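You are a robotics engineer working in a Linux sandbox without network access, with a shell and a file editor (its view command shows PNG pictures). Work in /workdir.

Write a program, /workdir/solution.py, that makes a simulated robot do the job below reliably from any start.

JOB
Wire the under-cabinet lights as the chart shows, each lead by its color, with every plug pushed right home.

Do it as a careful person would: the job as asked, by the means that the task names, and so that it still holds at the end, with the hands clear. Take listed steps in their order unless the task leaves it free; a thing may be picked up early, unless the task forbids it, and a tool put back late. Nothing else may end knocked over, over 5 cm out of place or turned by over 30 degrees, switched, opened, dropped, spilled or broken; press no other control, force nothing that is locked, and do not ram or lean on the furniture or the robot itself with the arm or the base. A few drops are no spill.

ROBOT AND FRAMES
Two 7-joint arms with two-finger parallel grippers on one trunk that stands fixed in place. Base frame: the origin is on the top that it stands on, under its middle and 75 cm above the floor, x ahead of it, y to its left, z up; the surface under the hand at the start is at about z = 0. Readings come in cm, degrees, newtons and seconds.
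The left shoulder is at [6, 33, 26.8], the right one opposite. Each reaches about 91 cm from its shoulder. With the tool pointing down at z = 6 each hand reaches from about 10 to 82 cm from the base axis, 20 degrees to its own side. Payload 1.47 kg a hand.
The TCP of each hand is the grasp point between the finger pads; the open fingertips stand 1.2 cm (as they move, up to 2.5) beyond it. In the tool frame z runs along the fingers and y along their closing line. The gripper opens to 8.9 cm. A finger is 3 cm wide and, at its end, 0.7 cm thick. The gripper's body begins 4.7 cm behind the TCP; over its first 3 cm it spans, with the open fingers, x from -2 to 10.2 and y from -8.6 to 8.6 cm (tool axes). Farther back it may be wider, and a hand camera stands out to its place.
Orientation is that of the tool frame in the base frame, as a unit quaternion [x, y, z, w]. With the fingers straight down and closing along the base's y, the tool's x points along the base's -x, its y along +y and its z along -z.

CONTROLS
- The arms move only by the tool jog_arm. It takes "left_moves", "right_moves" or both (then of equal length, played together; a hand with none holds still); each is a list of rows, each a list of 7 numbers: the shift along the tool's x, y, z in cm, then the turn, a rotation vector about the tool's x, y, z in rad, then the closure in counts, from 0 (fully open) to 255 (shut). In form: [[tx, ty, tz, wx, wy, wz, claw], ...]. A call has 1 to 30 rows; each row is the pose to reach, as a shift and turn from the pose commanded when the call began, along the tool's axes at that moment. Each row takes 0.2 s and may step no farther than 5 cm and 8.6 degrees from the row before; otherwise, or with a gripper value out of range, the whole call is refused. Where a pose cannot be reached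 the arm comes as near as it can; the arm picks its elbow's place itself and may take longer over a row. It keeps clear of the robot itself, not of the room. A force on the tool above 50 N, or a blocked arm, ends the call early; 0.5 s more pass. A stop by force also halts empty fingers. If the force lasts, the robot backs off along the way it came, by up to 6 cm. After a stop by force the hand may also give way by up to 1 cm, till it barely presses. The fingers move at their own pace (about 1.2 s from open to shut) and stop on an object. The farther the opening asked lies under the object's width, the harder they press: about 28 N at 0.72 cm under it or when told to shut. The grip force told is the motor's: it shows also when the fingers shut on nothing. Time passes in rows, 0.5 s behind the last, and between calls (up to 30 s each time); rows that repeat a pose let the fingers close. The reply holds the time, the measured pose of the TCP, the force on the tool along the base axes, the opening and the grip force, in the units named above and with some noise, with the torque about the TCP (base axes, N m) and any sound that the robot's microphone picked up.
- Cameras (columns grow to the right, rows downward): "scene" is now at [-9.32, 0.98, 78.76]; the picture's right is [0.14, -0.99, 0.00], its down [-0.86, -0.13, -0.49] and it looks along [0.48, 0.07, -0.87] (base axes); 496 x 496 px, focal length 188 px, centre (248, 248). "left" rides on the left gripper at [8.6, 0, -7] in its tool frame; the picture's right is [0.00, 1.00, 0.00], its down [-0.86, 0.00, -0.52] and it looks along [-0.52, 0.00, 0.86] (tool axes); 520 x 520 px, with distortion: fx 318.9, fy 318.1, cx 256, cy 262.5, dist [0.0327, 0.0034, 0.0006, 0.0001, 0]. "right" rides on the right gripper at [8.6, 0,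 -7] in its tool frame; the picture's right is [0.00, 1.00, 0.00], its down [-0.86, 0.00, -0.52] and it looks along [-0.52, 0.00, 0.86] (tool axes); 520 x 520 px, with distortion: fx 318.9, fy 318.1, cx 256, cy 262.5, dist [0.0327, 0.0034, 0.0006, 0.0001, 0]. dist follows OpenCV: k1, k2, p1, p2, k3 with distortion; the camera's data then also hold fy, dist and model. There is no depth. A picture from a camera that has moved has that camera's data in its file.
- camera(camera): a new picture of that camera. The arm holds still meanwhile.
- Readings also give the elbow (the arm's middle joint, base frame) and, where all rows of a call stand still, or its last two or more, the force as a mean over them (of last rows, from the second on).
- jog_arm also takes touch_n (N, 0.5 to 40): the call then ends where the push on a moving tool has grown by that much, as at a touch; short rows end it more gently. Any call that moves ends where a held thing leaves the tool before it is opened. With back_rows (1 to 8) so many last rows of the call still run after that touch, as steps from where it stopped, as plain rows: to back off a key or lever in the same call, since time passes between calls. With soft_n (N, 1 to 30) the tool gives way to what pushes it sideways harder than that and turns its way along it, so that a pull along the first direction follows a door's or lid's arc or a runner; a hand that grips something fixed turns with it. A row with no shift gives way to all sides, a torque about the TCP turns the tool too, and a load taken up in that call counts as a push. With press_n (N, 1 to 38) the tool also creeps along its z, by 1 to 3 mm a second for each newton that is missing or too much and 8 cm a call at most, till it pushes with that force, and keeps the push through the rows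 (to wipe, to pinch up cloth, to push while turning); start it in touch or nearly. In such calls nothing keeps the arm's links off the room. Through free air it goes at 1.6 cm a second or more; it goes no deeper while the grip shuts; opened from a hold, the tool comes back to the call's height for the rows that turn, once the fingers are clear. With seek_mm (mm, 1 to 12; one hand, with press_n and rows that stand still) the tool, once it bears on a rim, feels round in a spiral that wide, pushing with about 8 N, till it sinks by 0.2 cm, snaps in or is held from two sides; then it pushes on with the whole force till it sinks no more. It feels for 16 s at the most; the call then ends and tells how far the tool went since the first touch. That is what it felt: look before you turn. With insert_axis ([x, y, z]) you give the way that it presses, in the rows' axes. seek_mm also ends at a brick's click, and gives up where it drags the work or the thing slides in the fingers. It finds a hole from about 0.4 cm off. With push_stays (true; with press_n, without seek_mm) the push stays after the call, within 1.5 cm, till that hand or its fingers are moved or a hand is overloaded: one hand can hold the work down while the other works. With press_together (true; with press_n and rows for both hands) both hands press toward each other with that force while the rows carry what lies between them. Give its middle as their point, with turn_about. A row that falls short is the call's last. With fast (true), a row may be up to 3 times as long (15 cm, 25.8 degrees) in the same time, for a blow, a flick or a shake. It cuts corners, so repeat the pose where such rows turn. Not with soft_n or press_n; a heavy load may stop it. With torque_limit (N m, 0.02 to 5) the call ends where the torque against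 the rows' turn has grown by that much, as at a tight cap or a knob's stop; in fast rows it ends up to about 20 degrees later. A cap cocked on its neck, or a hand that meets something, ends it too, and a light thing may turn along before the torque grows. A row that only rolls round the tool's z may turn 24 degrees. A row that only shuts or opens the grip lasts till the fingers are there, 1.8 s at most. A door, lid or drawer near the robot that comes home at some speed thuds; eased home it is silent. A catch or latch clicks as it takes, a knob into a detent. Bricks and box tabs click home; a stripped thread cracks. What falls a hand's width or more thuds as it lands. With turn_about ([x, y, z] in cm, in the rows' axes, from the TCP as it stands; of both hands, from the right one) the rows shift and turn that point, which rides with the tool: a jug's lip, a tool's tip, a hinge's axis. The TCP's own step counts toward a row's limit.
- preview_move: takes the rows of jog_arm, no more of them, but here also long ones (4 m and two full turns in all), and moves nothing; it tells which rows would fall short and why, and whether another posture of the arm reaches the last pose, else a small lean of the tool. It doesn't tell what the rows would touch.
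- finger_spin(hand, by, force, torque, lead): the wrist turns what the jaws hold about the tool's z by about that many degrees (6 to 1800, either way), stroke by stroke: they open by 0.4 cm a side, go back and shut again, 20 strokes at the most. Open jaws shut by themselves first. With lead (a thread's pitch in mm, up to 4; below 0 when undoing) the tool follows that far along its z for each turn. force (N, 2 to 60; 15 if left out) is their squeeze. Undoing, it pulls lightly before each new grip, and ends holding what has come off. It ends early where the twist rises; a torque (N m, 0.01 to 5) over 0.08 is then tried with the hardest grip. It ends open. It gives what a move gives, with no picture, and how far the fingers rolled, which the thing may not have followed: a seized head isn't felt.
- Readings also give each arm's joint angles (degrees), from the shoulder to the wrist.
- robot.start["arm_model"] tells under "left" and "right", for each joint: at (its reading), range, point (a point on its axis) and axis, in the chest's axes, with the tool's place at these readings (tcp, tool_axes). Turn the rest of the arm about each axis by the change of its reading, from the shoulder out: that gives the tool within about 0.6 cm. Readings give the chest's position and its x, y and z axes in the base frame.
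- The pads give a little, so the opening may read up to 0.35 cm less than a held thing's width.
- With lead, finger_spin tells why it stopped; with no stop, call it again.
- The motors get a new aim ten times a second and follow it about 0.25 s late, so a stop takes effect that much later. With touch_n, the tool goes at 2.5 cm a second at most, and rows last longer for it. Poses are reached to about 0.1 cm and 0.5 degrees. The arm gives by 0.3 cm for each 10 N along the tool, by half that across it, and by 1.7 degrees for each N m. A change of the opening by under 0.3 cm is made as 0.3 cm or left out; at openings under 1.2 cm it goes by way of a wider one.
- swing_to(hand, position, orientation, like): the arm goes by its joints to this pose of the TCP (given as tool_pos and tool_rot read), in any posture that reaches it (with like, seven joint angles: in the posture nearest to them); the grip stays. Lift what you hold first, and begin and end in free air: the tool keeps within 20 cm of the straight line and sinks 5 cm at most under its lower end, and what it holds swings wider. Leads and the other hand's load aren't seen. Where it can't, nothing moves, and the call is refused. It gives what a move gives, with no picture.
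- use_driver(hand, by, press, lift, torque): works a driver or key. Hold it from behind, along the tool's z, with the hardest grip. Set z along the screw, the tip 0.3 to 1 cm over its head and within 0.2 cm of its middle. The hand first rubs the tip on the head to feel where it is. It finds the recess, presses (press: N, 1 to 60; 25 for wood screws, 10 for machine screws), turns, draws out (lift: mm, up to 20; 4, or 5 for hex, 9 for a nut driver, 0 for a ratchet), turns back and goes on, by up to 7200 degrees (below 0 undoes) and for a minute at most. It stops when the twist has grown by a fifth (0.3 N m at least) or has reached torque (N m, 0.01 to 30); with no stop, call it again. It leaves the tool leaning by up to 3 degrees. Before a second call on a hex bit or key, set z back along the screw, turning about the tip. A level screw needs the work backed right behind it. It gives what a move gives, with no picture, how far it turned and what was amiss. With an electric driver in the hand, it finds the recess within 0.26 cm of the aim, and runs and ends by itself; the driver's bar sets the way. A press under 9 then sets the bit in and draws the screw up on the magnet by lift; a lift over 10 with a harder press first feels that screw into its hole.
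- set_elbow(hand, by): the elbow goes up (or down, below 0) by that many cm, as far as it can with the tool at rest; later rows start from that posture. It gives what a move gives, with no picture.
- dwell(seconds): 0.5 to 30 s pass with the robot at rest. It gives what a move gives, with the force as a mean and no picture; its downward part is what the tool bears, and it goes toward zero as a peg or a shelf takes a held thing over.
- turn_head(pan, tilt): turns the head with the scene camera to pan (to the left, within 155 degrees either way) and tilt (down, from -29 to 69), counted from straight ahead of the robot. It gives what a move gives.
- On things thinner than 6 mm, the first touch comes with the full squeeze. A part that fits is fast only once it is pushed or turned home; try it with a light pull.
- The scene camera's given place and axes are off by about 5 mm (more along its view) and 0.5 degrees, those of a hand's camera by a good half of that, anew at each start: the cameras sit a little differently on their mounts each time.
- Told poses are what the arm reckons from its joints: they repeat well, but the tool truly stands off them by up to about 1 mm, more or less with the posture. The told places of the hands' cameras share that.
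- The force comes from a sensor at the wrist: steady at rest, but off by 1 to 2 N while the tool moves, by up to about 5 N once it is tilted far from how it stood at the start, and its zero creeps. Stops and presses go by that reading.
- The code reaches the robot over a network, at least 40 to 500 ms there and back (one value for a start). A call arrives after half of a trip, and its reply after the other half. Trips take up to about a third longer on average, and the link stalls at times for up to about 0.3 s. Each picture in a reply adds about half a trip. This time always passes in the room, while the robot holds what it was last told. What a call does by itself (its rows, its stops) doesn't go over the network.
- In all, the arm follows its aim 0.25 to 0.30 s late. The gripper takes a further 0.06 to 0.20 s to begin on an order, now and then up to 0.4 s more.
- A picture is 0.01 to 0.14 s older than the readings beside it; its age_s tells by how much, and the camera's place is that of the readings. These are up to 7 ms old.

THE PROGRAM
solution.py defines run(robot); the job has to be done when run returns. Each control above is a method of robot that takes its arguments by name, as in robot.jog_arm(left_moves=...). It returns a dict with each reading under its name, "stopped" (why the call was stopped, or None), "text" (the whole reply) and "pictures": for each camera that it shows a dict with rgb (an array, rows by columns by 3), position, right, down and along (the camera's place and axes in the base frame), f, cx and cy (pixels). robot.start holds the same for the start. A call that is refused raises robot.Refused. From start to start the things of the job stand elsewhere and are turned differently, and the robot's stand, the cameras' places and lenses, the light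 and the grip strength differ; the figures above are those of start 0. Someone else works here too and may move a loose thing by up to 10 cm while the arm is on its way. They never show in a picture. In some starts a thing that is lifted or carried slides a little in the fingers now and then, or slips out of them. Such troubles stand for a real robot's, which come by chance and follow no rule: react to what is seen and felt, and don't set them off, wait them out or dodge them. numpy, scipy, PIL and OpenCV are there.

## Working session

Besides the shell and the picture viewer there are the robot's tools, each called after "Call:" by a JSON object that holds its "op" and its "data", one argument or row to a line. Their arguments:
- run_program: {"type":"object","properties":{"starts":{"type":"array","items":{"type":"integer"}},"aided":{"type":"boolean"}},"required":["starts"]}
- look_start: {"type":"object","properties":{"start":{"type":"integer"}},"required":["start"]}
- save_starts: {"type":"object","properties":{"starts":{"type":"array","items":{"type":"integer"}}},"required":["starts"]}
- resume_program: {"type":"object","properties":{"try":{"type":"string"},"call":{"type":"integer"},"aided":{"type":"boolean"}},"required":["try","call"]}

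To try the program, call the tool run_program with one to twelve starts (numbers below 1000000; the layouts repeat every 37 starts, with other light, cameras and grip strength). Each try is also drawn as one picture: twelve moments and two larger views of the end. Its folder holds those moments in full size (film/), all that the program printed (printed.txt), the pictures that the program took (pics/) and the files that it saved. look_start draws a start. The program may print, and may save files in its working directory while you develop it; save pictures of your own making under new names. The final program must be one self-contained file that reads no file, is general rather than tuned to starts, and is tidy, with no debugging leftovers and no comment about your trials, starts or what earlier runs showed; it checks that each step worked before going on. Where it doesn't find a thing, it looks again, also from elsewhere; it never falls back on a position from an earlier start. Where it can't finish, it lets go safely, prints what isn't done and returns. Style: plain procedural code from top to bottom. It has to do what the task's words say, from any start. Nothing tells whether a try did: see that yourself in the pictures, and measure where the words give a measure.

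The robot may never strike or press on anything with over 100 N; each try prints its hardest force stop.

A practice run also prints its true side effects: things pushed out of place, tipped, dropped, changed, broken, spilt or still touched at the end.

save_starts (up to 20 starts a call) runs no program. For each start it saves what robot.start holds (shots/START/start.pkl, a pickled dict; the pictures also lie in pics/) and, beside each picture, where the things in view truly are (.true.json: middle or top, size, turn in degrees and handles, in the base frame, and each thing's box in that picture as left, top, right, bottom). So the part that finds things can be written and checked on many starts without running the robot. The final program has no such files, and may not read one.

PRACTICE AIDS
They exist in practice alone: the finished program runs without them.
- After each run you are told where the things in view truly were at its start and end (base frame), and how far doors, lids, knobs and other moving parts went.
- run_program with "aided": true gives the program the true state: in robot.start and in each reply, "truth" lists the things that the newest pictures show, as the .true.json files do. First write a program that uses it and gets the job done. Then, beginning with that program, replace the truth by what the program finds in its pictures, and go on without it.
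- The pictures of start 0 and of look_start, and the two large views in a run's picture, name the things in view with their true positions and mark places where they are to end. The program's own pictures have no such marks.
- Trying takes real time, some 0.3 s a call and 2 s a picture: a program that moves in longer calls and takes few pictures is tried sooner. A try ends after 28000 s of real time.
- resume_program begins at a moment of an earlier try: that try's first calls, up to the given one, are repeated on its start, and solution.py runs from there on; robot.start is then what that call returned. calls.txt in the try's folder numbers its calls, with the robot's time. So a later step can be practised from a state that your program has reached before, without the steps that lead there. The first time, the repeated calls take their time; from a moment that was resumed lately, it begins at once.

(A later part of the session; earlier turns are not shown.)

Call:
{"op": "run_program", "data": {
  "starts": [720056,582417,962717,222971,317976,282182,90525,356711,95790,82855,679639,239595]
}}

```text
start 720056: the program ran to its end; ended at 1302 s after 517 calls; force stops 0; side effects: none; picture: runs/033_start720056/film.png
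truly, at the start (base frame, cm): black lead middle [24.4, 12.4, 0.2]; black plug middle [26.5, 33.4, 0.6], turned -6.0 degrees; black plug middle [22.2, -8.5, 0.6], turned 174.0 degrees; yellow lead middle [19.7, -4.4, 0.2]; yellow plug middle [23.3, 16.4, 0.6], turned -10.0 degrees; yellow plug middle [16.1, -25.2, 0.6], turned 170.0 degrees; red lead middle [32.5, 0.6, 0.4]; red plug middle [37.2, 21.1, 0.6], turned -15.0 degrees; red plug middle [27.0, -19.8, 0.6], turned 166.0 degrees; green lead middle [29.3, -7.3, 0.2]; green plug middle [31.2, 13.7, 0.6], turned -5.0 degrees; green plug middle [27.4, -28.2, 0.6], turned 174.0 degrees; blue lead middle [36.3, 9.6, 0.3]; blue plug middle [32.3, 30.2, 0.6], turned 1.0 degrees; blue plug middle [41.0, -10.9, 0.6], turned -168.0 degrees; purple lead middle [37.6, -8.3, 0.3]
truly, at the end (base frame, cm): black lead middle [30.7, 15.7, 1.7]; black plug middle [41.2, 8.5, 4.2], turned -89.0 degrees; yellow lead middle [31.3, 22.2, 2.2]; yellow plug middle [41.2, 12.3, 4.2], turned -90.0 degrees; red lead middle [30.8, -1.9, 1.8]; red plug middle [41.2, -9.4, 4.2], turned -95.0 degrees; red plug middle [41.2, 4.7, 4.2], turned -90.0 degrees; green lead middle [31.4, -4.7, 1.8]; green plug middle [41.2, -13.1, 4.2], turned -90.0 degrees; green plug middle [41.2, -2.5, 4.1], turned -91.0 degrees; blue lead middle [30.5, -21.7, 1.8]; blue plug middle [41.1, -27.5, 4.2], turned -90.0 degrees; blue plug middle [41.2, -16.9, 4.2], turned -90.0 degrees; purple lead middle [31.8, -24.7, 2.3]; purple plug middle [41.2, -20.6, 4.2], turned -90.0 degrees; purple plug middle [41.1, -35.8, 4.2], turned -90.0 degrees
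All twelve plugs are home as the chart shows.

start 582417: the program ran to its end; ended at 1275 s after 474 calls; force stops 0; side effects: none; picture: runs/033_start582417/film.png
truly, at the start (base frame, cm): black lead middle [24.6, 24.9, 0.2]; black plug middle [29.8, 45.3, 0.6], turned -12.0 degrees; yellow lead middle [20.8, 2.5, 0.3]; yellow plug middle [23.9, 23.3, 0.7], turned -6.0 degrees; red lead middle [32.0, 12.5, 0.2]; red plug middle [30.8, 33.4, 0.6], turned -4.0 degrees; green lead middle [30.0, -1.1, 0.3]; green plug middle [39.0, 17.3, 0.6], turned -43.0 degrees; blue lead middle [40.2, 12.9, 0.2]; blue plug middle [39.2, 33.9, 0.6], turned 3.0 degrees; blue plug middle [40.6, -8.2, 0.6], turned -178.0 degrees; purple lead middle [38.3, -2.2, 0.3]; purple plug middle [41.8, 18.4, 0.6], turned -1.0 degrees; purple plug middle [33.0, -22.5, 0.6], turned 170.0 degrees; wiring chart middle [64.0, 4.5, 13.3], turned -89.0 degrees
truly, at the end (base frame, cm): black lead middle [30.5, 24.3, 1.7]; black plug middle [41.2, 18.5, 4.1], turned -90.0 degrees; yellow lead middle [30.8, 30.5, 2.8]; yellow plug middle [41.2, 22.3, 4.2], turned -90.0 degrees; red lead middle [30.8, 5.8, 2.0]; red plug middle [41.2, 0.6, 4.2], turned -90.0 degrees; red plug middle [41.2, 14.7, 4.3], turned -91.0 degrees; green lead middle [30.4, 2.4, 1.9]; green plug middle [41.1, -3.1, 4.2], turned -90.0 degrees; green plug middle [41.2, 7.5, 4.2], turned -91.0 degrees; blue lead middle [30.6, -11.6, 2.0]; blue plug middle [41.2, -17.5, 4.2], turned -90.0 degrees; blue plug middle [41.2, -6.9, 4.2], turned -90.0 degrees; purple lead middle [30.8, -18.3, 2.0]; purple plug middle [41.2, -10.6, 4.2], turned 90.0 degrees; purple plug middle [41.1, -25.8, 4.1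], turned 88.0 degrees
All twelve plugs are home as the chart shows.

start 962717: the program ran to its end; ended at 1096 s after 425 calls; force stops 0; side effects: none; picture: runs/033_start962717/film.png
truly, at the start (base frame, cm): black lead middle [16.6, -4.2, 0.2]; black plug middle [12.9, 16.6, 0.6], turned 10.0 degrees; yellow lead middle [25.3, -14.1, 0.2]; red lead middle [26.4, 0.5, 0.2]; red plug middle [27.1, -20.5, 0.6], turned -178.0 degrees; green lead middle [30.5, -10.2, 0.2]; green plug middle [30.2, 10.9, 0.6], turned 1.0 degrees; green plug middle [31.3, -31.1, 0.6], turned 175.0 degrees; blue lead middle [35.5, 5.4, 0.2]; blue plug middle [31.6, 26.1, 0.6], turned 9.0 degrees; blue plug middle [39.2, -15.3, 0.6], turned -172.0 degrees; purple lead middle [32.8, -6.5, 0.5]; purple plug middle [38.4, 13.7, 0.6], turned -10.0 degrees; purple plug middle [28.1, -27.0, 0.6], turned 173.0 degrees; wiring chart middle [63.3, -1.6, 13.3], turned -91.0 degrees
truly, at the end (base frame, cm): black lead middle [30.4, 14.8, 1.9]; black plug middle [41.2, 8.5, 4.2], turned -90.0 degrees; yellow lead middle [30.8, 20.4, 1.7]; yellow plug middle [41.2, 12.3, 4.2], turned -90.0 degrees; red lead middle [30.5, -2.6, 2.2]; red plug middle [41.2, -9.4, 4.2], turned -90.0 degrees; red plug middle [41.2, 4.7, 4.2], turned -90.0 degrees; green lead middle [30.3, -8.0, 1.8]; green plug middle [41.1, -13.1, 4.2], turned -91.0 degrees; green plug middle [41.2, -2.5, 4.2], turned -90.0 degrees; blue lead middle [31.4, -19.2, 3.1]; blue plug middle [41.2, -16.9, 4.2], turned -90.0 degrees; blue plug middle [41.2, -27.5, 4.2], turned -90.0 degrees; purple lead middle [30.7, -27.4, 2.5]; purple plug middle [41.1, -35.8, 4.2], turned -90.0 degrees; purple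 plug middle [41.2, -20.6, 4.2], turned -90.0 degrees
All twelve plugs are home as the chart shows.

start 222971: the program ran to its end; ended at 1900 s after 645 calls; force stops 0; side effects: none; picture: runs/033_start222971/film.png
truly, at the start (base frame, cm): black lead middle [16.5, 20.8, 0.2]; black plug middle [16.5, -0.3, 0.6], turned 180.0 degrees; yellow lead middle [23.0, 2.8, 0.2]; yellow plug middle [18.1, 23.3, 0.6], turned 13.0 degrees; yellow plug middle [27.8, -17.7, 0.6], turned -167.0 degrees; red lead middle [26.0, 15.5, 0.2]; red plug middle [26.1, 36.6, 0.6], turned 0.0 degrees; red plug middle [25.8, -5.5, 0.6], turned 180.0 degrees; green lead middle [29.6, 15.5, 0.2]; green plug middle [30.0, 36.6, 0.6], turned -1.0 degrees; green plug middle [29.2, -5.5, 0.6], turned 179.0 degrees; blue lead middle [39.9, 24.0, 0.2]; blue plug middle [38.7, 45.1, 0.6], turned 3.0 degrees; blue plug middle [41.4, 3.0, 0.6], turned -175.0 degrees; purple lead middle [40.9, 1.1, 0.2]; purple plug middle [41.2, 22.1, 0.6], turned -1.0 degrees
truly, at the end (base frame, cm): black lead middle [31.2, 34.8, 2.2]; yellow lead middle [30.9, 39.9, 2.8]; red lead middle [30.5, 17.4, 2.0]; red plug middle [41.2, 10.6, 4.2], turned -90.0 degrees; green lead middle [30.4, 12.6, 1.8]; green plug middle [41.2, 6.9, 4.2], turned -91.0 degrees; green plug middle [41.2, 17.5, 4.2], turned -90.0 degrees; blue lead middle [32.3, 1.5, 1.5]; blue plug middle [41.2, -7.5, 4.2], turned -90.0 degrees; blue plug middle [41.2, 3.1, 4.2], turned -90.0 degrees; purple lead middle [35.6, -6.1, 1.6]; purple plug middle [41.2, -0.6, 4.3], turned -87.0 degrees; purple plug middle [41.2, -15.8, 4.2], turned -90.0 degrees; wiring chart middle [62.5, 15.4, 13.3], turned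 -89.0 degrees
All twelve plugs are home as the chart shows.

start 317976: the program ran to its end; ended at 1095 s after 433 calls; force stops 0; side effects: none; picture: runs/033_start317976/film.png
truly, at the start (base frame, cm): black lead middle [25.2, 23.6, 0.2]; yellow lead middle [24.5, -0.8, 0.3]; yellow plug middle [24.4, -21.8, 0.6], turned 179.0 degrees; red lead middle [28.7, 10.4, 0.2]; red plug middle [29.2, -10.7, 0.6], turned -179.0 degrees; green lead middle [36.5, -10.9, 0.2]; green plug middle [30.8, 9.3, 0.6], turned 14.0 degrees; green plug middle [41.6, -31.1, 0.6], turned -178.0 degrees; blue lead middle [38.9, 21.2, 0.2]; blue plug middle [36.2, 42.1, 0.6], turned 7.0 degrees; blue plug middle [41.5, 0.3, 0.6], turned -173.0 degrees; purple lead middle [37.9, -6.0, 0.3]; purple plug middle [35.8, 14.9, 0.6], turned 6.0 degrees; purple plug middle [36.9, -26.9, 0.6], turned 174.0 degrees; wiring chart middle [61.7, 1.5, 13.3], turned -89.0 degrees
truly, at the end (base frame, cm): black lead middle [30.5, 24.4, 1.8]; black plug middle [41.2, 18.5, 4.2], turned -90.0 degrees; yellow lead middle [30.9, 30.3, 2.9]; yellow plug middle [41.1, 22.3, 4.3], turned -89.0 degrees; red lead middle [30.6, 7.3, 2.1]; red plug middle [41.2, 14.7, 4.3], turned -90.0 degrees; red plug middle [41.2, 0.6, 4.2], turned -90.0 degrees; green lead middle [30.5, 2.5, 1.9]; green plug middle [41.2, 7.5, 4.2], turned -90.0 degrees; green plug middle [41.1, -3.1, 4.2], turned -91.0 degrees; blue lead middle [31.0, -9.8, 2.3]; blue plug middle [41.1, -17.5, 4.2], turned -90.0 degrees; blue plug middle [41.2, -6.9, 4.2], turned -90.0 degrees; purple lead middle [31.4, -19.5, 2.4]; purple plug middle [41.1, -10.6, 4.2], turned -90.0 degrees; purple plug middle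 [41.2, -25.8, 4.2], turned -90.0 degrees
All twelve plugs are home as the chart shows.

start 282182: the program ran to its end; ended at 1463 s after 563 calls; force stops 0; side effects: none; picture: runs/033_start282182/film.png
truly, at the start (base frame, cm): black lead middle [51.8, 15.0, 0.2]; black plug middle [72.6, 11.5, 0.6], turned -99.0 degrees; black plug middle [31.0, 18.4, 0.6], turned 81.0 degrees; yellow lead middle [43.9, 13.1, 0.2]; yellow plug middle [64.8, 10.1, 0.6], turned -98.0 degrees; red lead middle [63.7, 6.5, 0.2]; red plug middle [84.7, 4.9, 0.6], turned -94.0 degrees; red plug middle [42.7, 8.1, 0.6], turned 86.0 degrees; green lead middle [49.7, 4.0, 0.2]; green plug middle [70.8, 3.1, 0.6], turned -92.0 degrees; green plug middle [28.7, 4.8, 0.6], turned 88.0 degrees; blue lead middle [60.0, -5.7, 0.2]; blue plug middle [81.0, -5.6, 0.6], turned -90.0 degrees; blue plug middle [38.9, -5.7, 0.6], turned 90.0 degrees; purple lead middle [49.9, -2.1, 0.2]; purple plug middle [70.9, -3.5, 0.6], turned -94.0 degrees
truly, at the end (base frame, cm): red lead middle [53.5, 4.5, 2.0]; red plug middle [45.6, -6.2, 4.2], turned -180.0 degrees; red plug middle [59.7, -6.1, 4.2], turned -180.0 degrees; green lead middle [45.1, 4.0, 2.2]; green plug middle [41.9, -6.1, 4.2], turned -10.0 degrees; green plug middle [52.5, -6.1, 4.3], turned 178.0 degrees; blue lead middle [36.8, 3.3, 2.2]; blue plug middle [38.1, -6.2, 4.2], turned 0.0 degrees; blue plug middle [27.5, -6.1, 4.2], turned 1.0 degrees; purple lead middle [30.9, 1.0, 2.9]; purple plug middle [19.2, -6.1, 4.3], turned -179.0 degrees; purple plug middle [34.4, -6.1, 4.3], turned 6.0 degrees; wiring chart middle [58.4, -28.4, 13.3], turned 179.0 degrees
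All twelve plugs are home as the chart shows.

start 90525: the program ran to its end; ended at 1214 s after 495 calls; force stops 0; side effects: none; picture: runs/033_start90525/film.png
truly, at the start (base frame, cm): black lead middle [47.9, 18.1, 0.2]; black plug middle [68.6, 14.1, 0.6], turned -101.0 degrees; black plug middle [27.2, 22.1, 0.6], turned 79.0 degrees; yellow lead middle [41.9, 8.5, 0.2]; yellow plug middle [63.0, 9.1, 0.6], turned -88.0 degrees; yellow plug middle [20.9, 7.9, 0.6], turned 92.0 degrees; red lead middle [52.6, 11.8, 0.2]; red plug middle [31.7, 14.6, 0.6], turned 82.0 degrees; green lead middle [45.3, 3.4, 0.2]; green plug middle [66.4, 3.8, 0.6], turned -89.0 degrees; green plug middle [24.2, 3.0, 0.6], turned 91.0 degrees; blue lead middle [60.5, 1.3, 0.2]; blue plug middle [81.6, 1.2, 0.6], turned -90.0 degrees; blue plug middle [39.4, 1.5, 0.6], turned 90.0 degrees; purple lead middle [39.9, -1.2, 0.2]; purple plug middle [61.0, -1.3, 0.6], turned -90.0 degrees
truly, at the end (base frame, cm): red lead middle [52.4, 4.3, 2.1]; red plug middle [45.6, -6.1, 4.2], turned -179.0 degrees; green lead middle [48.0, 4.5, 2.1]; green plug middle [52.5, -6.1, 4.2], turned 179.0 degrees; green plug middle [41.9, -6.2, 4.2], turned -179.0 degrees; blue lead middle [34.3, 4.3, 2.5]; blue plug middle [38.1, -6.1, 4.3], turned -168.0 degrees; blue plug middle [27.6, -6.1, 4.2], turned 174.0 degrees; purple lead middle [28.1, 4.0, 1.8]; purple plug middle [19.2, -6.1, 4.2], turned -179.0 degrees; purple plug middle [34.4, -6.1, 4.2], turned -179.0 degrees; wiring chart middle [60.0, -27.3, 13.3], turned -179.0 degrees
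All twelve plugs are home as the chart shows.

start 356711: the program ran to its end; ended at 1099 s after 428 calls; force stops 0; side effects: none; picture: runs/033_start356711/film.png
truly, at the start (base frame, cm): black lead middle [18.1, 2.9, 0.3]; black plug middle [19.5, 23.9, 0.6], turned -4.0 degrees; black plug middle [17.1, -18.1, 0.6], turned 178.0 degrees; yellow lead middle [19.7, -3.8, 0.2]; yellow plug middle [25.3, 16.1, 0.6], turned -14.0 degrees; yellow plug middle [11.8, -22.8, 0.6], turned 167.0 degrees; red lead middle [25.6, 5.0, 0.2]; red plug middle [23.3, 26.0, 0.6], turned 6.0 degrees; red plug middle [27.9, -15.9, 0.6], turned -174.0 degrees; green lead middle [34.1, -18.6, 0.2]; green plug middle [24.7, 0.1, 0.6], turned 34.0 degrees; green plug middle [40.0, -38.7, 0.6], turned -167.0 degrees; blue lead middle [30.3, 5.0, 0.3]; blue plug middle [28.2, 25.9, 0.6], turned 7.0 degrees; blue plug middle [32.6, -16.0, 0.7], turned -171.0 degrees; purple lead middle [34.7, -6.1, 0.2]
truly, at the end (base frame, cm): black lead middle [30.3, 14.0, 1.8]; black plug middle [41.2, 8.5, 4.2], turned -88.0 degrees; yellow lead middle [30.8, 20.6, 1.6]; yellow plug middle [41.2, 12.3, 4.2], turned -90.0 degrees; red lead middle [30.5, -2.8, 2.2]; red plug middle [41.2, -9.4, 4.2], turned -90.0 degrees; red plug middle [41.2, 4.7, 4.2], turned -90.0 degrees; green lead middle [30.5, -6.7, 1.9]; green plug middle [41.1, -13.1, 4.2], turned -90.0 degrees; green plug middle [41.2, -2.5, 4.2], turned -90.0 degrees; blue lead middle [30.5, -21.6, 1.8]; blue plug middle [41.2, -27.5, 4.2], turned -90.0 degrees; blue plug middle [41.2, -16.9, 4.2], turned -90.0 degrees; purple lead middle [30.7, -27.8, 1.8]; purple plug middle [41.2, -35.8, 4.2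], turned -90.0 degrees; purple plug middle [41.2, -20.6, 4.2], turned -89.0 degrees
All twelve plugs are home as the chart shows.

start 95790: the program ran to its end; ended at 1556 s after 555 calls; force stops 0; side effects: none; picture: runs/033_start95790/film.png
truly, at the start (base frame, cm): black lead middle [19.5, 6.8, 0.2]; black plug middle [22.7, 27.7, 0.6], turned -9.0 degrees; black plug middle [16.3, -14.0, 0.6], turned 171.0 degrees; yellow lead middle [24.6, -7.9, 0.2]; yellow plug middle [23.0, 13.1, 0.6], turned 4.0 degrees; red lead middle [28.0, -0.3, 0.4]; red plug middle [31.4, 20.2, 0.6], turned -3.0 degrees; red plug middle [18.9, -18.8, 0.6], turned 139.0 degrees; green lead middle [28.3, -17.1, 0.3]; green plug middle [24.7, 3.6, 0.6], turned 12.0 degrees; green plug middle [29.7, -38.1, 0.6], turned 179.0 degrees; blue lead middle [41.0, 6.3, 0.2]; blue plug middle [41.2, 27.4, 0.6], turned -1.0 degrees; blue plug middle [40.7, -14.8, 0.6], turned 179.0 degrees; purple lead middle [39.1, -4.4, 0.2]; purple plug middle [37.7, 16.6, 0.6], turned 4.0 degrees
truly, at the end (base frame, cm): black lead middle [30.4, 14.2, 1.8]; black plug middle [41.2, 8.5, 4.2], turned -90.0 degrees; yellow lead middle [30.9, 20.5, 1.7]; yellow plug middle [41.2, 12.2, 4.2], turned -89.0 degrees; red lead middle [31.8, 0.4, 1.4]; red plug middle [41.2, -9.4, 4.2], turned -90.0 degrees; red plug middle [41.2, 4.7, 4.1], turned -91.0 degrees; green lead middle [30.3, -8.1, 2.0]; green plug middle [41.2, -13.1, 4.2], turned -90.0 degrees; green plug middle [41.2, -2.5, 4.2], turned -89.0 degrees; blue lead middle [31.1, -22.6, 2.0]; blue plug middle [41.2, -16.9, 4.2], turned -90.0 degrees; blue plug middle [41.2, -27.5, 4.2], turned -89.0 degrees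; purple lead middle [30.9, -27.5, 1.8]; purple plug middle [41.1, -35.8, 4.2], turned -90.0 degrees; purple plug middle [41.2, -20.6, 4.2], turned -90.0 degrees
All twelve plugs are home as the chart shows.

start 82855: the program ran to its end; ended at 1168 s after 425 calls; force stops 0; side effects: none; picture: runs/033_start82855/film.png
truly, at the start (base frame, cm): black lead middle [20.5, 1.4, 0.2]; black plug middle [24.0, 22.2, 0.6], turned -9.0 degrees; black plug middle [17.1, -19.4, 0.6], turned 171.0 degrees; yellow lead middle [27.8, -25.4, 0.2]; yellow plug middle [23.6, -4.8, 0.6], turned 12.0 degrees; yellow plug middle [32.1, -46.1, 0.6], turned -168.0 degrees; red lead middle [39.5, 2.2, 0.6]; red plug middle [38.2, 23.1, 0.6], turned -5.0 degrees; red plug middle [40.5, -18.6, 0.6], turned 171.0 degrees; green lead middle [30.2, -5.0, 0.2]; green plug middle [30.4, 16.1, 0.6], turned -1.0 degrees; green plug middle [30.0, -26.0, 0.6], turned 179.0 degrees; blue lead middle [37.9, -5.4, 0.3]; blue plug middle [41.2, 15.4, 0.6], turned -9.0 degrees; blue plug middle [34.7, -26.2, 0.6], turned 172.0 degrees; purple lead middle [40.1, -8.6, 0.2]
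truly, at the end (base frame, cm): black lead middle [30.5, 9.3, 1.8]; black plug middle [41.2, 14.5, 4.2], turned -90.0 degrees; black plug middle [41.2, 3.5, 4.2], turned -90.0 degrees; yellow lead middle [30.9, 16.1, 3.0]; yellow plug middle [41.2, 23.5, 4.3], turned -92.0 degrees; yellow plug middle [41.2, 7.3, 4.2], turned -90.0 degrees; red lead middle [30.7, -7.6, 1.9]; red plug middle [41.2, -14.4, 4.2], turned -97.0 degrees; red plug middle [41.2, -0.3, 4.2], turned -90.0 degrees; green lead middle [30.4, -13.1, 2.0]; green plug middle [41.2, -18.1, 4.2], turned -90.0 degrees; blue lead middle [30.5, -26.3, 1.9]; blue plug middle [41.1, -21.9, 4.2], turned -91.0 degrees; blue plug middle [41.2, -32.5, 4.2], turned -90.0 degrees; purple lead middle [31.0, -33.6, 2.9]; purple plug middle [41.2, -25.6, 4.2], turned -90.0 degrees
All twelve plugs are home as the chart shows.

start 679639: the program ran to its end; ended at 1246 s after 614 calls; force stops 0; side effects: none; picture: runs/033_start679639/film.png
truly, at the start (base frame, cm): black lead middle [47.9, 18.1, 0.2]; black plug middle [68.6, 14.1, 0.6], turned -101.0 degrees; black plug middle [27.2, 22.1, 0.6], turned 79.0 degrees; yellow lead middle [41.9, 8.5, 0.2]; yellow plug middle [63.0, 9.1, 0.6], turned -88.0 degrees; red lead middle [52.6, 11.8, 0.2]; red plug middle [73.4, 9.0, 0.6], turned -98.0 degrees; red plug middle [31.7, 14.6, 0.6], turned 82.0 degrees; green lead middle [45.3, 3.4, 0.2]; green plug middle [66.4, 3.7, 0.6], turned -89.0 degrees; green plug middle [24.2, 3.0, 0.6], turned 91.0 degrees; blue lead middle [60.5, 1.3, 0.2]; blue plug middle [81.6, 1.2, 0.6], turned -90.0 degrees; blue plug middle [39.4, 1.5, 0.6], turned 90.0 degrees; purple lead middle [39.9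, -1.2, 0.2]; purple plug middle [61.0, -1.3, 0.6], turned -90.0 degrees
truly, at the end (base frame, cm): black lead middle [47.9, 18.1, 0.2]; black plug middle [68.6, 14.1, 0.6], turned -101.0 degrees; black plug middle [27.2, 22.1, 0.6], turned 79.0 degrees; yellow lead middle [24.1, 4.6, 1.1]; yellow plug middle [44.7, 7.7, 0.6], turned 106.0 degrees; yellow plug middle [3.4, 6.6, 0.6], turned -107.0 degrees; red lead middle [42.4, 11.4, 0.2]; red plug middle [63.2, 9.4, 0.6], turned -94.0 degrees; red plug middle [22.8, 17.7, 0.6], turned 54.0 degrees; green lead middle [52.8, 1.5, 2.1]; green plug middle [52.5, -6.2, 4.2], turned 179.0 degrees; green plug middle [41.9, -6.2, 4.2], turned -180.0 degrees; blue lead middle [70.9, 2.8, 0.6]; blue plug middle [88.9, 0.0, 0.6], turned -100.0 degrees; blue plug middle [60.7, 2.7, 1.0], turned 81.0 degrees; purple lead middle [28.1, 3.5, 1.7]
Not done: the yellow lead is not home in sensor OUT.
Not done: the black lead is not home in driver OUT.
Not done: the yellow lead is not home in dimmer AUX.
Not done: the black lead is not home in dimmer IN.
Not done: the red lead is not home in dimmer OUT.
Not done: the red lead is not home in splitter IN.
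Not done: the blue lead is not home in splitter 2.
Not done: the blue lead is not home in light B.

start 239595: the program ran to its end; ended at 1280 s after 490 calls; force stops 0; side effects: none; picture: runs/033_start239595/film.png
truly, at the start (base frame, cm): black lead middle [51.8, 14.9, 0.2]; black plug middle [72.6, 11.5, 0.6], turned -99.0 degrees; black plug middle [31.0, 18.4, 0.6], turned 81.0 degrees; yellow lead middle [43.9, 13.1, 0.2]; yellow plug middle [64.8, 10.0, 0.6], turned -98.0 degrees; yellow plug middle [23.0, 16.0, 0.6], turned 82.0 degrees; red lead middle [63.7, 6.5, 0.2]; red plug middle [84.7, 4.8, 0.6], turned -94.0 degrees; red plug middle [42.7, 8.1, 0.6], turned 86.0 degrees; green lead middle [49.7, 4.0, 0.2]; green plug middle [70.8, 3.1, 0.6], turned -92.0 degrees; green plug middle [28.7, 4.8, 0.6], turned 88.0 degrees; blue lead middle [60.0, -5.7, 0.2]; blue plug middle [81.0, -5.6, 0.6], turned -90.0 degrees; blue plug middle [38.9, -5.7, 0.6], turned 90.0 degrees; purple lead middle [49.9, -2.1, 0.2]
truly, at the end (base frame, cm): red lead middle [52.9, 4.4, 1.9]; red plug middle [45.6, -6.2, 4.2], turned 180.0 degrees; red plug middle [59.7, -6.2, 4.2], turned 180.0 degrees; green lead middle [49.1, 4.1, 1.7]; green plug middle [52.5, -6.2, 4.2], turned 180.0 degrees; green plug middle [41.9, -6.2, 4.2], turned 179.0 degrees; blue lead middle [35.7, 3.5, 1.6]; blue plug middle [38.1, -6.2, 4.2], turned -179.0 degrees; blue plug middle [27.5, -6.2, 4.2], turned -180.0 degrees; purple lead middle [31.1, -0.2, 2.1]; purple plug middle [19.2, -6.2, 4.2], turned 180.0 degrees; purple plug middle [34.4, -6.1, 4.3], turned -175.0 degrees; wiring chart middle [58.4, -28.4, 13.3], turned 179.0 degrees
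All twelve plugs are home as the chart shows.
```

```bash
cd /workdir && python dev/row.py runs/033_* && md5sum solution.py
```

```text
74e900c159bd34fc564250b32e677182  solution.py
```

View /workdir/dev/m1.png

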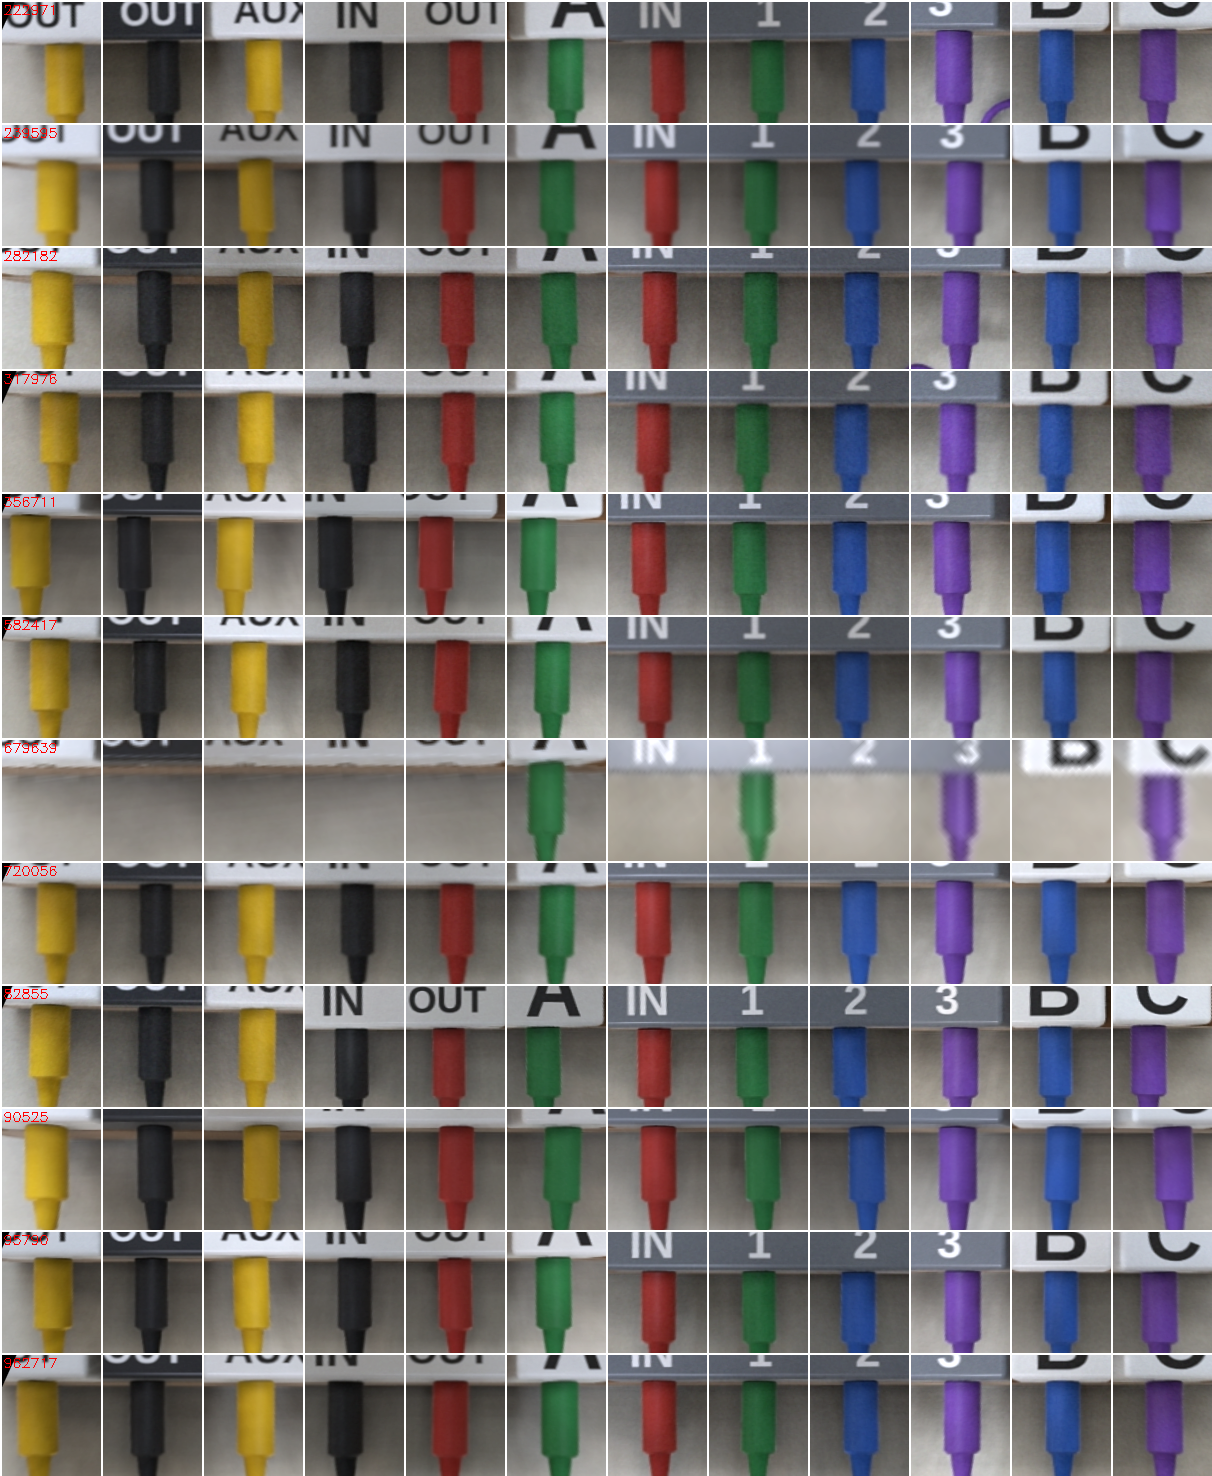

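```bash
cd /workdir; ls runs/033_start679639 | head -20; cat runs/033_start679639/printed.txt; ls runs/033_start679639/pics | wc -l; md5sum solution.py old/final_033.py; wc -l src/*.py
```

```text
calls.txt
film
film.png
pics
printed.txt
solution.py
Not done: the yellow lead is not home in sensor OUT.
Not done: the black lead is not home in driver OUT.
Not done: the yellow lead is not home in dimmer AUX.
Not done: the black lead is not home in dimmer IN.
Not done: the red lead is not home in dimmer OUT.
Not done: the red lead is not home in splitter IN.
Not done: the blue lead is not home in splitter 2.
Not done: the blue lead is not home in light B.
360
74e900c159bd34fc564250b32e677182  solution.py
74e900c159bd34fc564250b32e677182  old/final_033.py
  124 src/10_head.py
  172 src/20_motion.py
   38 src/30_rail.py
   76 src/35_ports.py
   39 src/40_colors.py
  170 src/50_table.py
  234 src/60_plan.py
  184 src/70_act.py
  159 src/80_main.py
 1196 total
```

```bash
cd /workdir; cat src/10_head.py src/20_motion.py
```

```text
"""Wire the under-cabinet lights as the chart shows.

Lengths are in cm and angles in degrees. The rail frame has s along the rail (to the right,
seen from the front), t into the rail and z up, from the foot of the middle of its front.
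A tool pose is (position, (yaw, pitch, roll)): with all angles zero the fingers point down,
close along the base's y, and the hand camera stands on the side of the base's +x.
A plug is held pointing along the yaw, so its tip is under the camera.
"""
import cv2
import numpy as np
from scipy.optimize import least_squares, minimize
from scipy.spatial.transform import Rotation

# The rail: its ports from left to right, and its devices (from s, to s, depth, grey level).
PORT_S = np.array([-32.4, -23.4, -16.2, -12.4, -8.6, -1.4, 5.5, 9.2, 13.0, 16.7, 23.6, 31.9])
PORT_NAMES = ["sensor OUT", "driver OUT", "dimmer AUX", "dimmer IN", "dimmer OUT", "light A",
              "splitter IN", "splitter 1", "splitter 2", "splitter 3", "light B", "light C"]
DEVICES = [(-34.8, -30.1, 5.0, 222), (-28.7, -20.0, 5.0, 56), (-18.2, -6.6, 5.0, 222), (-3.2, 0.4, 2.6, 222),
           (3.7, 18.6, 5.0, 113), (21.8, 25.4, 2.6, 222), (30.1, 33.7, 2.6, 222)]
RAIL_HALF, RAIL_DEPTH, BOARD_TOP, DEVICE_TOP, PORT_Z = 36.5, 9.0, 3.0, 5.4, 4.2

# The leads: their colors, how these show against white, and a plug's measures from its middle.
COLORS = ["red", "yellow", "green", "blue", "purple", "black"]
TONES = np.array([[0.89, 0.35, 0.36], [1.09, 0.94, 0.32], [0.31, 0.67, 0.44], [0.30, 0.49, 0.96], [0.56, 0.38, 0.85]])
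PLUG_RADIUS, PLUG_HALF, PLUG_SHOULDER, PLUG_BACK, CORD_LENGTH = 0.6, 2.3, 1.35, -1.25, 38.0

# The hands: openings, heights of the TCP, and how far behind its middle a plug is gripped.
SIDE = {"left": 1, "right": -1}
FEET = np.array([[6.0, 33.0, 0.0], [6.0, -33.0, 0.0], [0.0, 0.0, 0.0]])
OPEN, WIDE, NARROW, SHUT = 8.9, 5.8, 2.3, 0.0
ON_TABLE, OVER_CORDS, HOVER, HIGH, HANGING = 2.62, 2.95, 13.0, 32.0, 49.0
GRIP_BACK = 0.75
IN_HAND, PLUG_WIDTHS = np.array([GRIP_BACK, 0.0, ON_TABLE - PLUG_RADIUS]), (1.05, 1.4)
LAID_OUT = 36.0
MOST_STEPS, MOST_CHECKS = 70, 6
UP = np.array([0.0, 0.0, 1.0])

# In the tool frame: the hand camera with its right, down and along, and the outer corner of an open finger.
CAMERA_PLACE = np.array([8.6, 0.0, -7.0])
CAMERA_AXES = np.array([[0.0, 1.0, 0.0], [-0.856, 0.0, -0.517], [-0.517, 0.0, 0.856]])
FINGER_CORNER = np.array([1.5, 5.19, 1.03])


# ---------------------------------------------------------------- geometry

def heading(yaw):
    return np.stack([np.cos(np.radians(yaw)), np.sin(np.radians(yaw)), np.zeros(np.shape(yaw))], -1)


def bearing(vector):
    return np.degrees(np.arctan2(vector[..., 1], vector[..., 0]))


def span(vector):
    """The level length of a vector."""
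    return np.hypot(vector[..., 0], vector[..., 1])


def wrap(angle):
    return (angle + 180.0) % 360.0 - 180.0


def at_height(position, z):
    return np.array([position[0], position[1], z])


def patch(position, yaw, ahead, aside, cell=0.1):
    """A level grid of points around a position, over (from, to) along the yaw and across it."""
    u, v = np.meshgrid(*[np.linspace(a, b, round((b - a) / cell) + 1) for a, b in (ahead, aside)])
    return position + u[..., None] * heading(yaw) + v[..., None] * heading(yaw + 90)


def tool_axes(angles):
    yaw, pitch, roll = angles
    return Rotation.from_euler("ZXY", [yaw, roll, -pitch], degrees=True).as_matrix() @ np.diag([1.0, -1.0, -1.0])


def rail_axes(rail):
    return np.array([heading(rail["yaw"] - 90), heading(rail["yaw"]), UP])


def from_rail(rail, s, t, z=0.0):
    return rail["origin"] + np.stack(np.broadcast_arrays(s, t, z), -1) @ rail_axes(rail)


def to_rail(rail, points):
    return np.moveaxis((points - rail["origin"]) @ rail_axes(rail).T, -1, 0)


def project(picture, points):
    """Pixel places of points in the base frame."""
    rays = np.asarray(points, float) - picture["position"]
    depth = np.maximum(rays @ picture["along"], 1e-3)
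    x = np.clip(rays @ picture["right"] / depth, -3, 3)
    y = np.clip(rays @ picture["down"] / depth, -3, 3)
    k1, k2, p1, p2, k3 = picture.get("dist", np.zeros(5))
    r2 = x * x + y * y
    gain = 1 + r2 * (k1 + r2 * (k2 + r2 * k3))
    u = x * gain + 2 * p1 * x * y + p2 * (r2 + 2 * x * x)
    v = y * gain + 2 * p2 * x * y + p1 * (r2 + 2 * y * y)
    return np.stack([picture["f"] * u + picture["cx"], picture.get("fy", picture["f"]) * v + picture["cy"]], -1)


def in_frame(picture, points):
    pixels = project(picture, points)
    return (pixels > 2).all(-1) & (pixels < np.array(picture["rgb"].shape[1::-1]) - 3).all(-1)


def sample(picture, image, points):
    """The values of an image at a grid of points in the base frame; zero outside the picture."""
    return cv2.remap(image, project(picture, points).astype(np.float32), None, cv2.INTER_LINEAR)


def in_tool_frame(picture, errors):
    """A hand's picture with its camera's place and axes in the tool frame, given that hand's errors."""
    right, down, along = Rotation.from_rotvec(errors[3:6]).as_matrix().T @ CAMERA_AXES
    return dict(picture, position=CAMERA_PLACE + errors[:3] @ CAMERA_AXES, right=right, down=down, along=along)


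def in_base_frame(picture, errors):
    """The same in the base frame, by the tool's pose as it read when the picture was taken."""
    camera, (position, axes) = in_tool_frame(picture, errors), picture["tool"]
    return dict(camera, position=position + errors[6:] + axes @ camera["position"],
                **{name: axes @ camera[name] for name in ("right", "down", "along")})


# ---------------------------------------------------------------- moving

def shoulder(hand):
    return np.array([6.0, 33.0 * SIDE[hand], 0.0])


def other(hand):
    return "right" if hand == "left" else "left"


def wrist_turn(hand, position, yaw):
    """About how far the last joint stands from the middle of its range in such a pose."""
    return wrap(yaw - bearing(position - shoulder(hand)))


def wound(hand, position, yaw):
    """The yaw, counted round as the last joint has to turn for it."""
    return bearing(position - shoulder(hand)) + wrist_turn(hand, position, yaw)


def lean_needed(hand, position):
    """How far the fingers must point outward for the arm to get to a position."""
    upright = np.interp(position[2], [HOVER, HIGH, HANGING], [68.0, 61.0, 48.0])
    return np.clip(2 * (span(position - shoulder(hand)) - upright), 0, 45)


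def in_air(hand, position, yaw):
    """A pose at that position, as upright as the arm's length allows."""
    lean, turn = lean_needed(hand, position), np.radians(wrist_turn(hand, position, yaw))
    return position, (yaw, lean * np.cos(turn), -lean * np.sin(turn))


def pointing_at(hand, spot, z, yaw):
    """A pose at that height whose fingers point at a spot on the table, as upright as the arm's length allows."""
    for lean in range(46):
        position = at_height(spot, z) - z * np.tan(np.radians(lean)) * heading(bearing(spot - shoulder(hand)))
        if lean_needed(hand, position) <= lean:
            return in_air(hand, position, yaw)


def pose_of(job, hand):
    """The tool's pose as it last read, with the yaw counted round as the last joint is."""
    reading = job["reading"]
    position = reading[hand + "_tool_pos"] + job["errors"][hand][6:]
    axes = Rotation.from_quat(reading[hand + "_tool_rot"]).as_matrix() @ np.diag([1.0, -1.0, -1.0])
    yaw, roll, pitch = Rotation.from_matrix(axes).as_euler("ZXY", degrees=True)
    rough = bearing(position - shoulder(hand)) + SIDE[hand] * reading[hand + "_joint angles"][6]
    return position, np.array([rough + wrap(yaw - rough), -pitch, roll])


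def row(start, pose, opening):
    axes = tool_axes(start[1])
    turn = Rotation.from_matrix(axes.T @ tool_axes(pose[1])).as_rotvec()
    claw = {OPEN: 0, SHUT: 255}.get(opening, 250 - 27.9 * opening)
    return [float(x) for x in (*(axes.T @ (pose[0] - start[0])), *turn, claw)]


def leaning(angles):
    """Which way and how far the fingers lean, as a level vector in the base frame."""
    return angles[1] * heading(angles[0]) + angles[2] * heading(angles[0] + 90)


def between(hand, start, goal, share):
    """A pose on the straight way, bent round the shoulder where it would pass close under it."""
    position = start[0] + share * (goal[0] - start[0])
    outward = (position - shoulder(hand)) * [1, 1, 0]
    least = min(span(start[0] - shoulder(hand)), span(goal[0] - shoulder(hand)), 32.0)
    yaw = start[1][0] + share * (goal[1][0] - start[1][0])
    lean = leaning(start[1]) + share * (leaning(goal[1]) - leaning(start[1]))
    return position + outward * max(least / span(outward) - 1, 0), (yaw, lean @ heading(yaw), lean @ heading(yaw + 90))


def rows_needed(start, goal, step):
    """How many rows a move takes, at so many cm a row and a turn that the controls allow."""
    tilt = max(span(leaning(start[1])), span(leaning(goal[1])))
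    turn = abs(goal[1][0] - start[1][0]) * (1 + tilt / 120) + span(leaning(goal[1]) - leaning(start[1]))
    return np.ceil(max(np.linalg.norm(goal[0] - start[0]) / step, turn / 8.0, 1))


def jog(job, goals, step=3.8, hold=0, within=1.5, **options):
    """Take one hand or both to their poses. Tells whether they got there unhindered."""
    for _ in range(4):
        starts = {hand: pose_of(job, hand) for hand in goals}
        count = max(rows_needed(starts[hand], goals[hand], step) for hand in goals)
        shares = np.minimum(np.arange(1, count + hold + 1) / count, 1)[:30]
        ways = {hand: [between(hand, starts[hand], goals[hand], share) for share in shares] for hand in goals}
        moves = {hand + "_moves": [row(starts[hand], pose, job["opening"][hand]) for pose in ways[hand]]
                 for hand in goals}
        try:
            job["reading"] = job["robot"].jog_arm(**moves, **options)
        except job["robot"].Refused:
            return False
        if job["reading"]["stopped"]:
            return False
        if shares[-1] == 1:
            break
    misses = [np.subtract(pose_of(job, hand), goals[hand]) for hand in goals]
    return all(np.linalg.norm(shift) < within and np.abs(wrap(turn)).max() < 2 + within for shift, turn in misses)


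def aim(hand, position, angles):
    return np.array(position, float), np.array([wound(hand, position, angles[0]), *angles[1:]])


def move(job, hand, position, angles, **options):
    return jog(job, {hand: aim(hand, position, angles)}, **options)


def slide(job, hand, shift, **options):
    """Shift the tool without turning it."""
    position, angles = pose_of(job, hand)
    return jog(job, {hand: (position + shift, angles)}, **options)


def rise(job, hand, z, **options):
    """Go straight up to a height, unless the tool is that high already."""
    position, angles = pose_of(job, hand)
    return position[2] > z - 0.5 or jog(job, {hand: (at_height(position, z), angles)}, **options)


def jaws(job, hand, opening):
    """Open or shut the jaws where they are."""
    job["opening"][hand] = opening
    slide(job, hand, 0.0, hold=2)


def straighten(job, hand):
    """Bring the elbow back on top where the arm has wound itself aside. The hand must be high in free air."""
    reading, (position, angles) = job["reading"], pose_of(job, hand)
    like = [-SIDE[hand] * bearing(position - shoulder(hand)), -20, 0, 120, 0, 80,
            SIDE[hand] * wrist_turn(hand, position, angles[0])]
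    if max(abs(reading[hand + "_joint angles"][i] - like[i]) for i in (0, 2, 4)) > 20:
        try:
            job["reading"] = job["robot"].swing_to(hand=hand, like=[float(x) for x in like],
                                                   position=reading[hand + "_tool_pos"],
                                                   orientation=reading[hand + "_tool_rot"])
        except job["robot"].Refused:
            pass


def park(job, hand):
    """Take a hand out to its own side, or high over the chart if that is there."""
    behind = to_rail(job["rail"], shoulder(hand))[1] > 0
    turn, z = (5, HIGH + 10) if behind else (45, HIGH)
    place = at_height(shoulder(hand) + 38 * heading(turn * SIDE[hand]), z)
    rise(job, hand, HIGH)
    if move(job, hand, place, (20 * SIDE[hand], 0, 0)) and behind:
        straighten(job, hand)


def make_way(job, hand):
    """Leave the table to one hand: the other parks, and this one comes forward if it is over the chart."""
    park(job, other(hand))
    s, t, _ = to_rail(job["rail"], pose_of(job, hand)[0])
    if t > RAIL_DEPTH and move(job, hand, *in_air(hand, from_rail(job["rail"], s, -5.0, HIGH + 2), job["rail"]["yaw"])):
        straighten(job, hand)


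def look(job, hand):
    """A picture of a hand's camera, with the slope below its axis at which the fingers begin."""
    picture, reading = job["robot"].camera(camera=hand)["pictures"][hand], job["reading"]
    tool = np.array(reading[hand + "_tool_pos"]), Rotation.from_quat(reading[hand + "_tool_rot"]).as_matrix()
    fingers = 0.16 if job["opening"][hand] == OPEN else 0.09
    return in_base_frame(dict(picture, tool=tool, fingers=fingers), job["errors"][hand])


def viewing_pose(target, angles, distance, below):
    """The pose in which the hand camera has the target at that distance, so far below its axis."""
    sight = np.cos(np.radians(below)) * CAMERA_AXES[2] + np.sin(np.radians(below)) * CAMERA_AXES[1]
    return target - tool_axes(angles) @ (CAMERA_PLACE + distance * sight), angles
```

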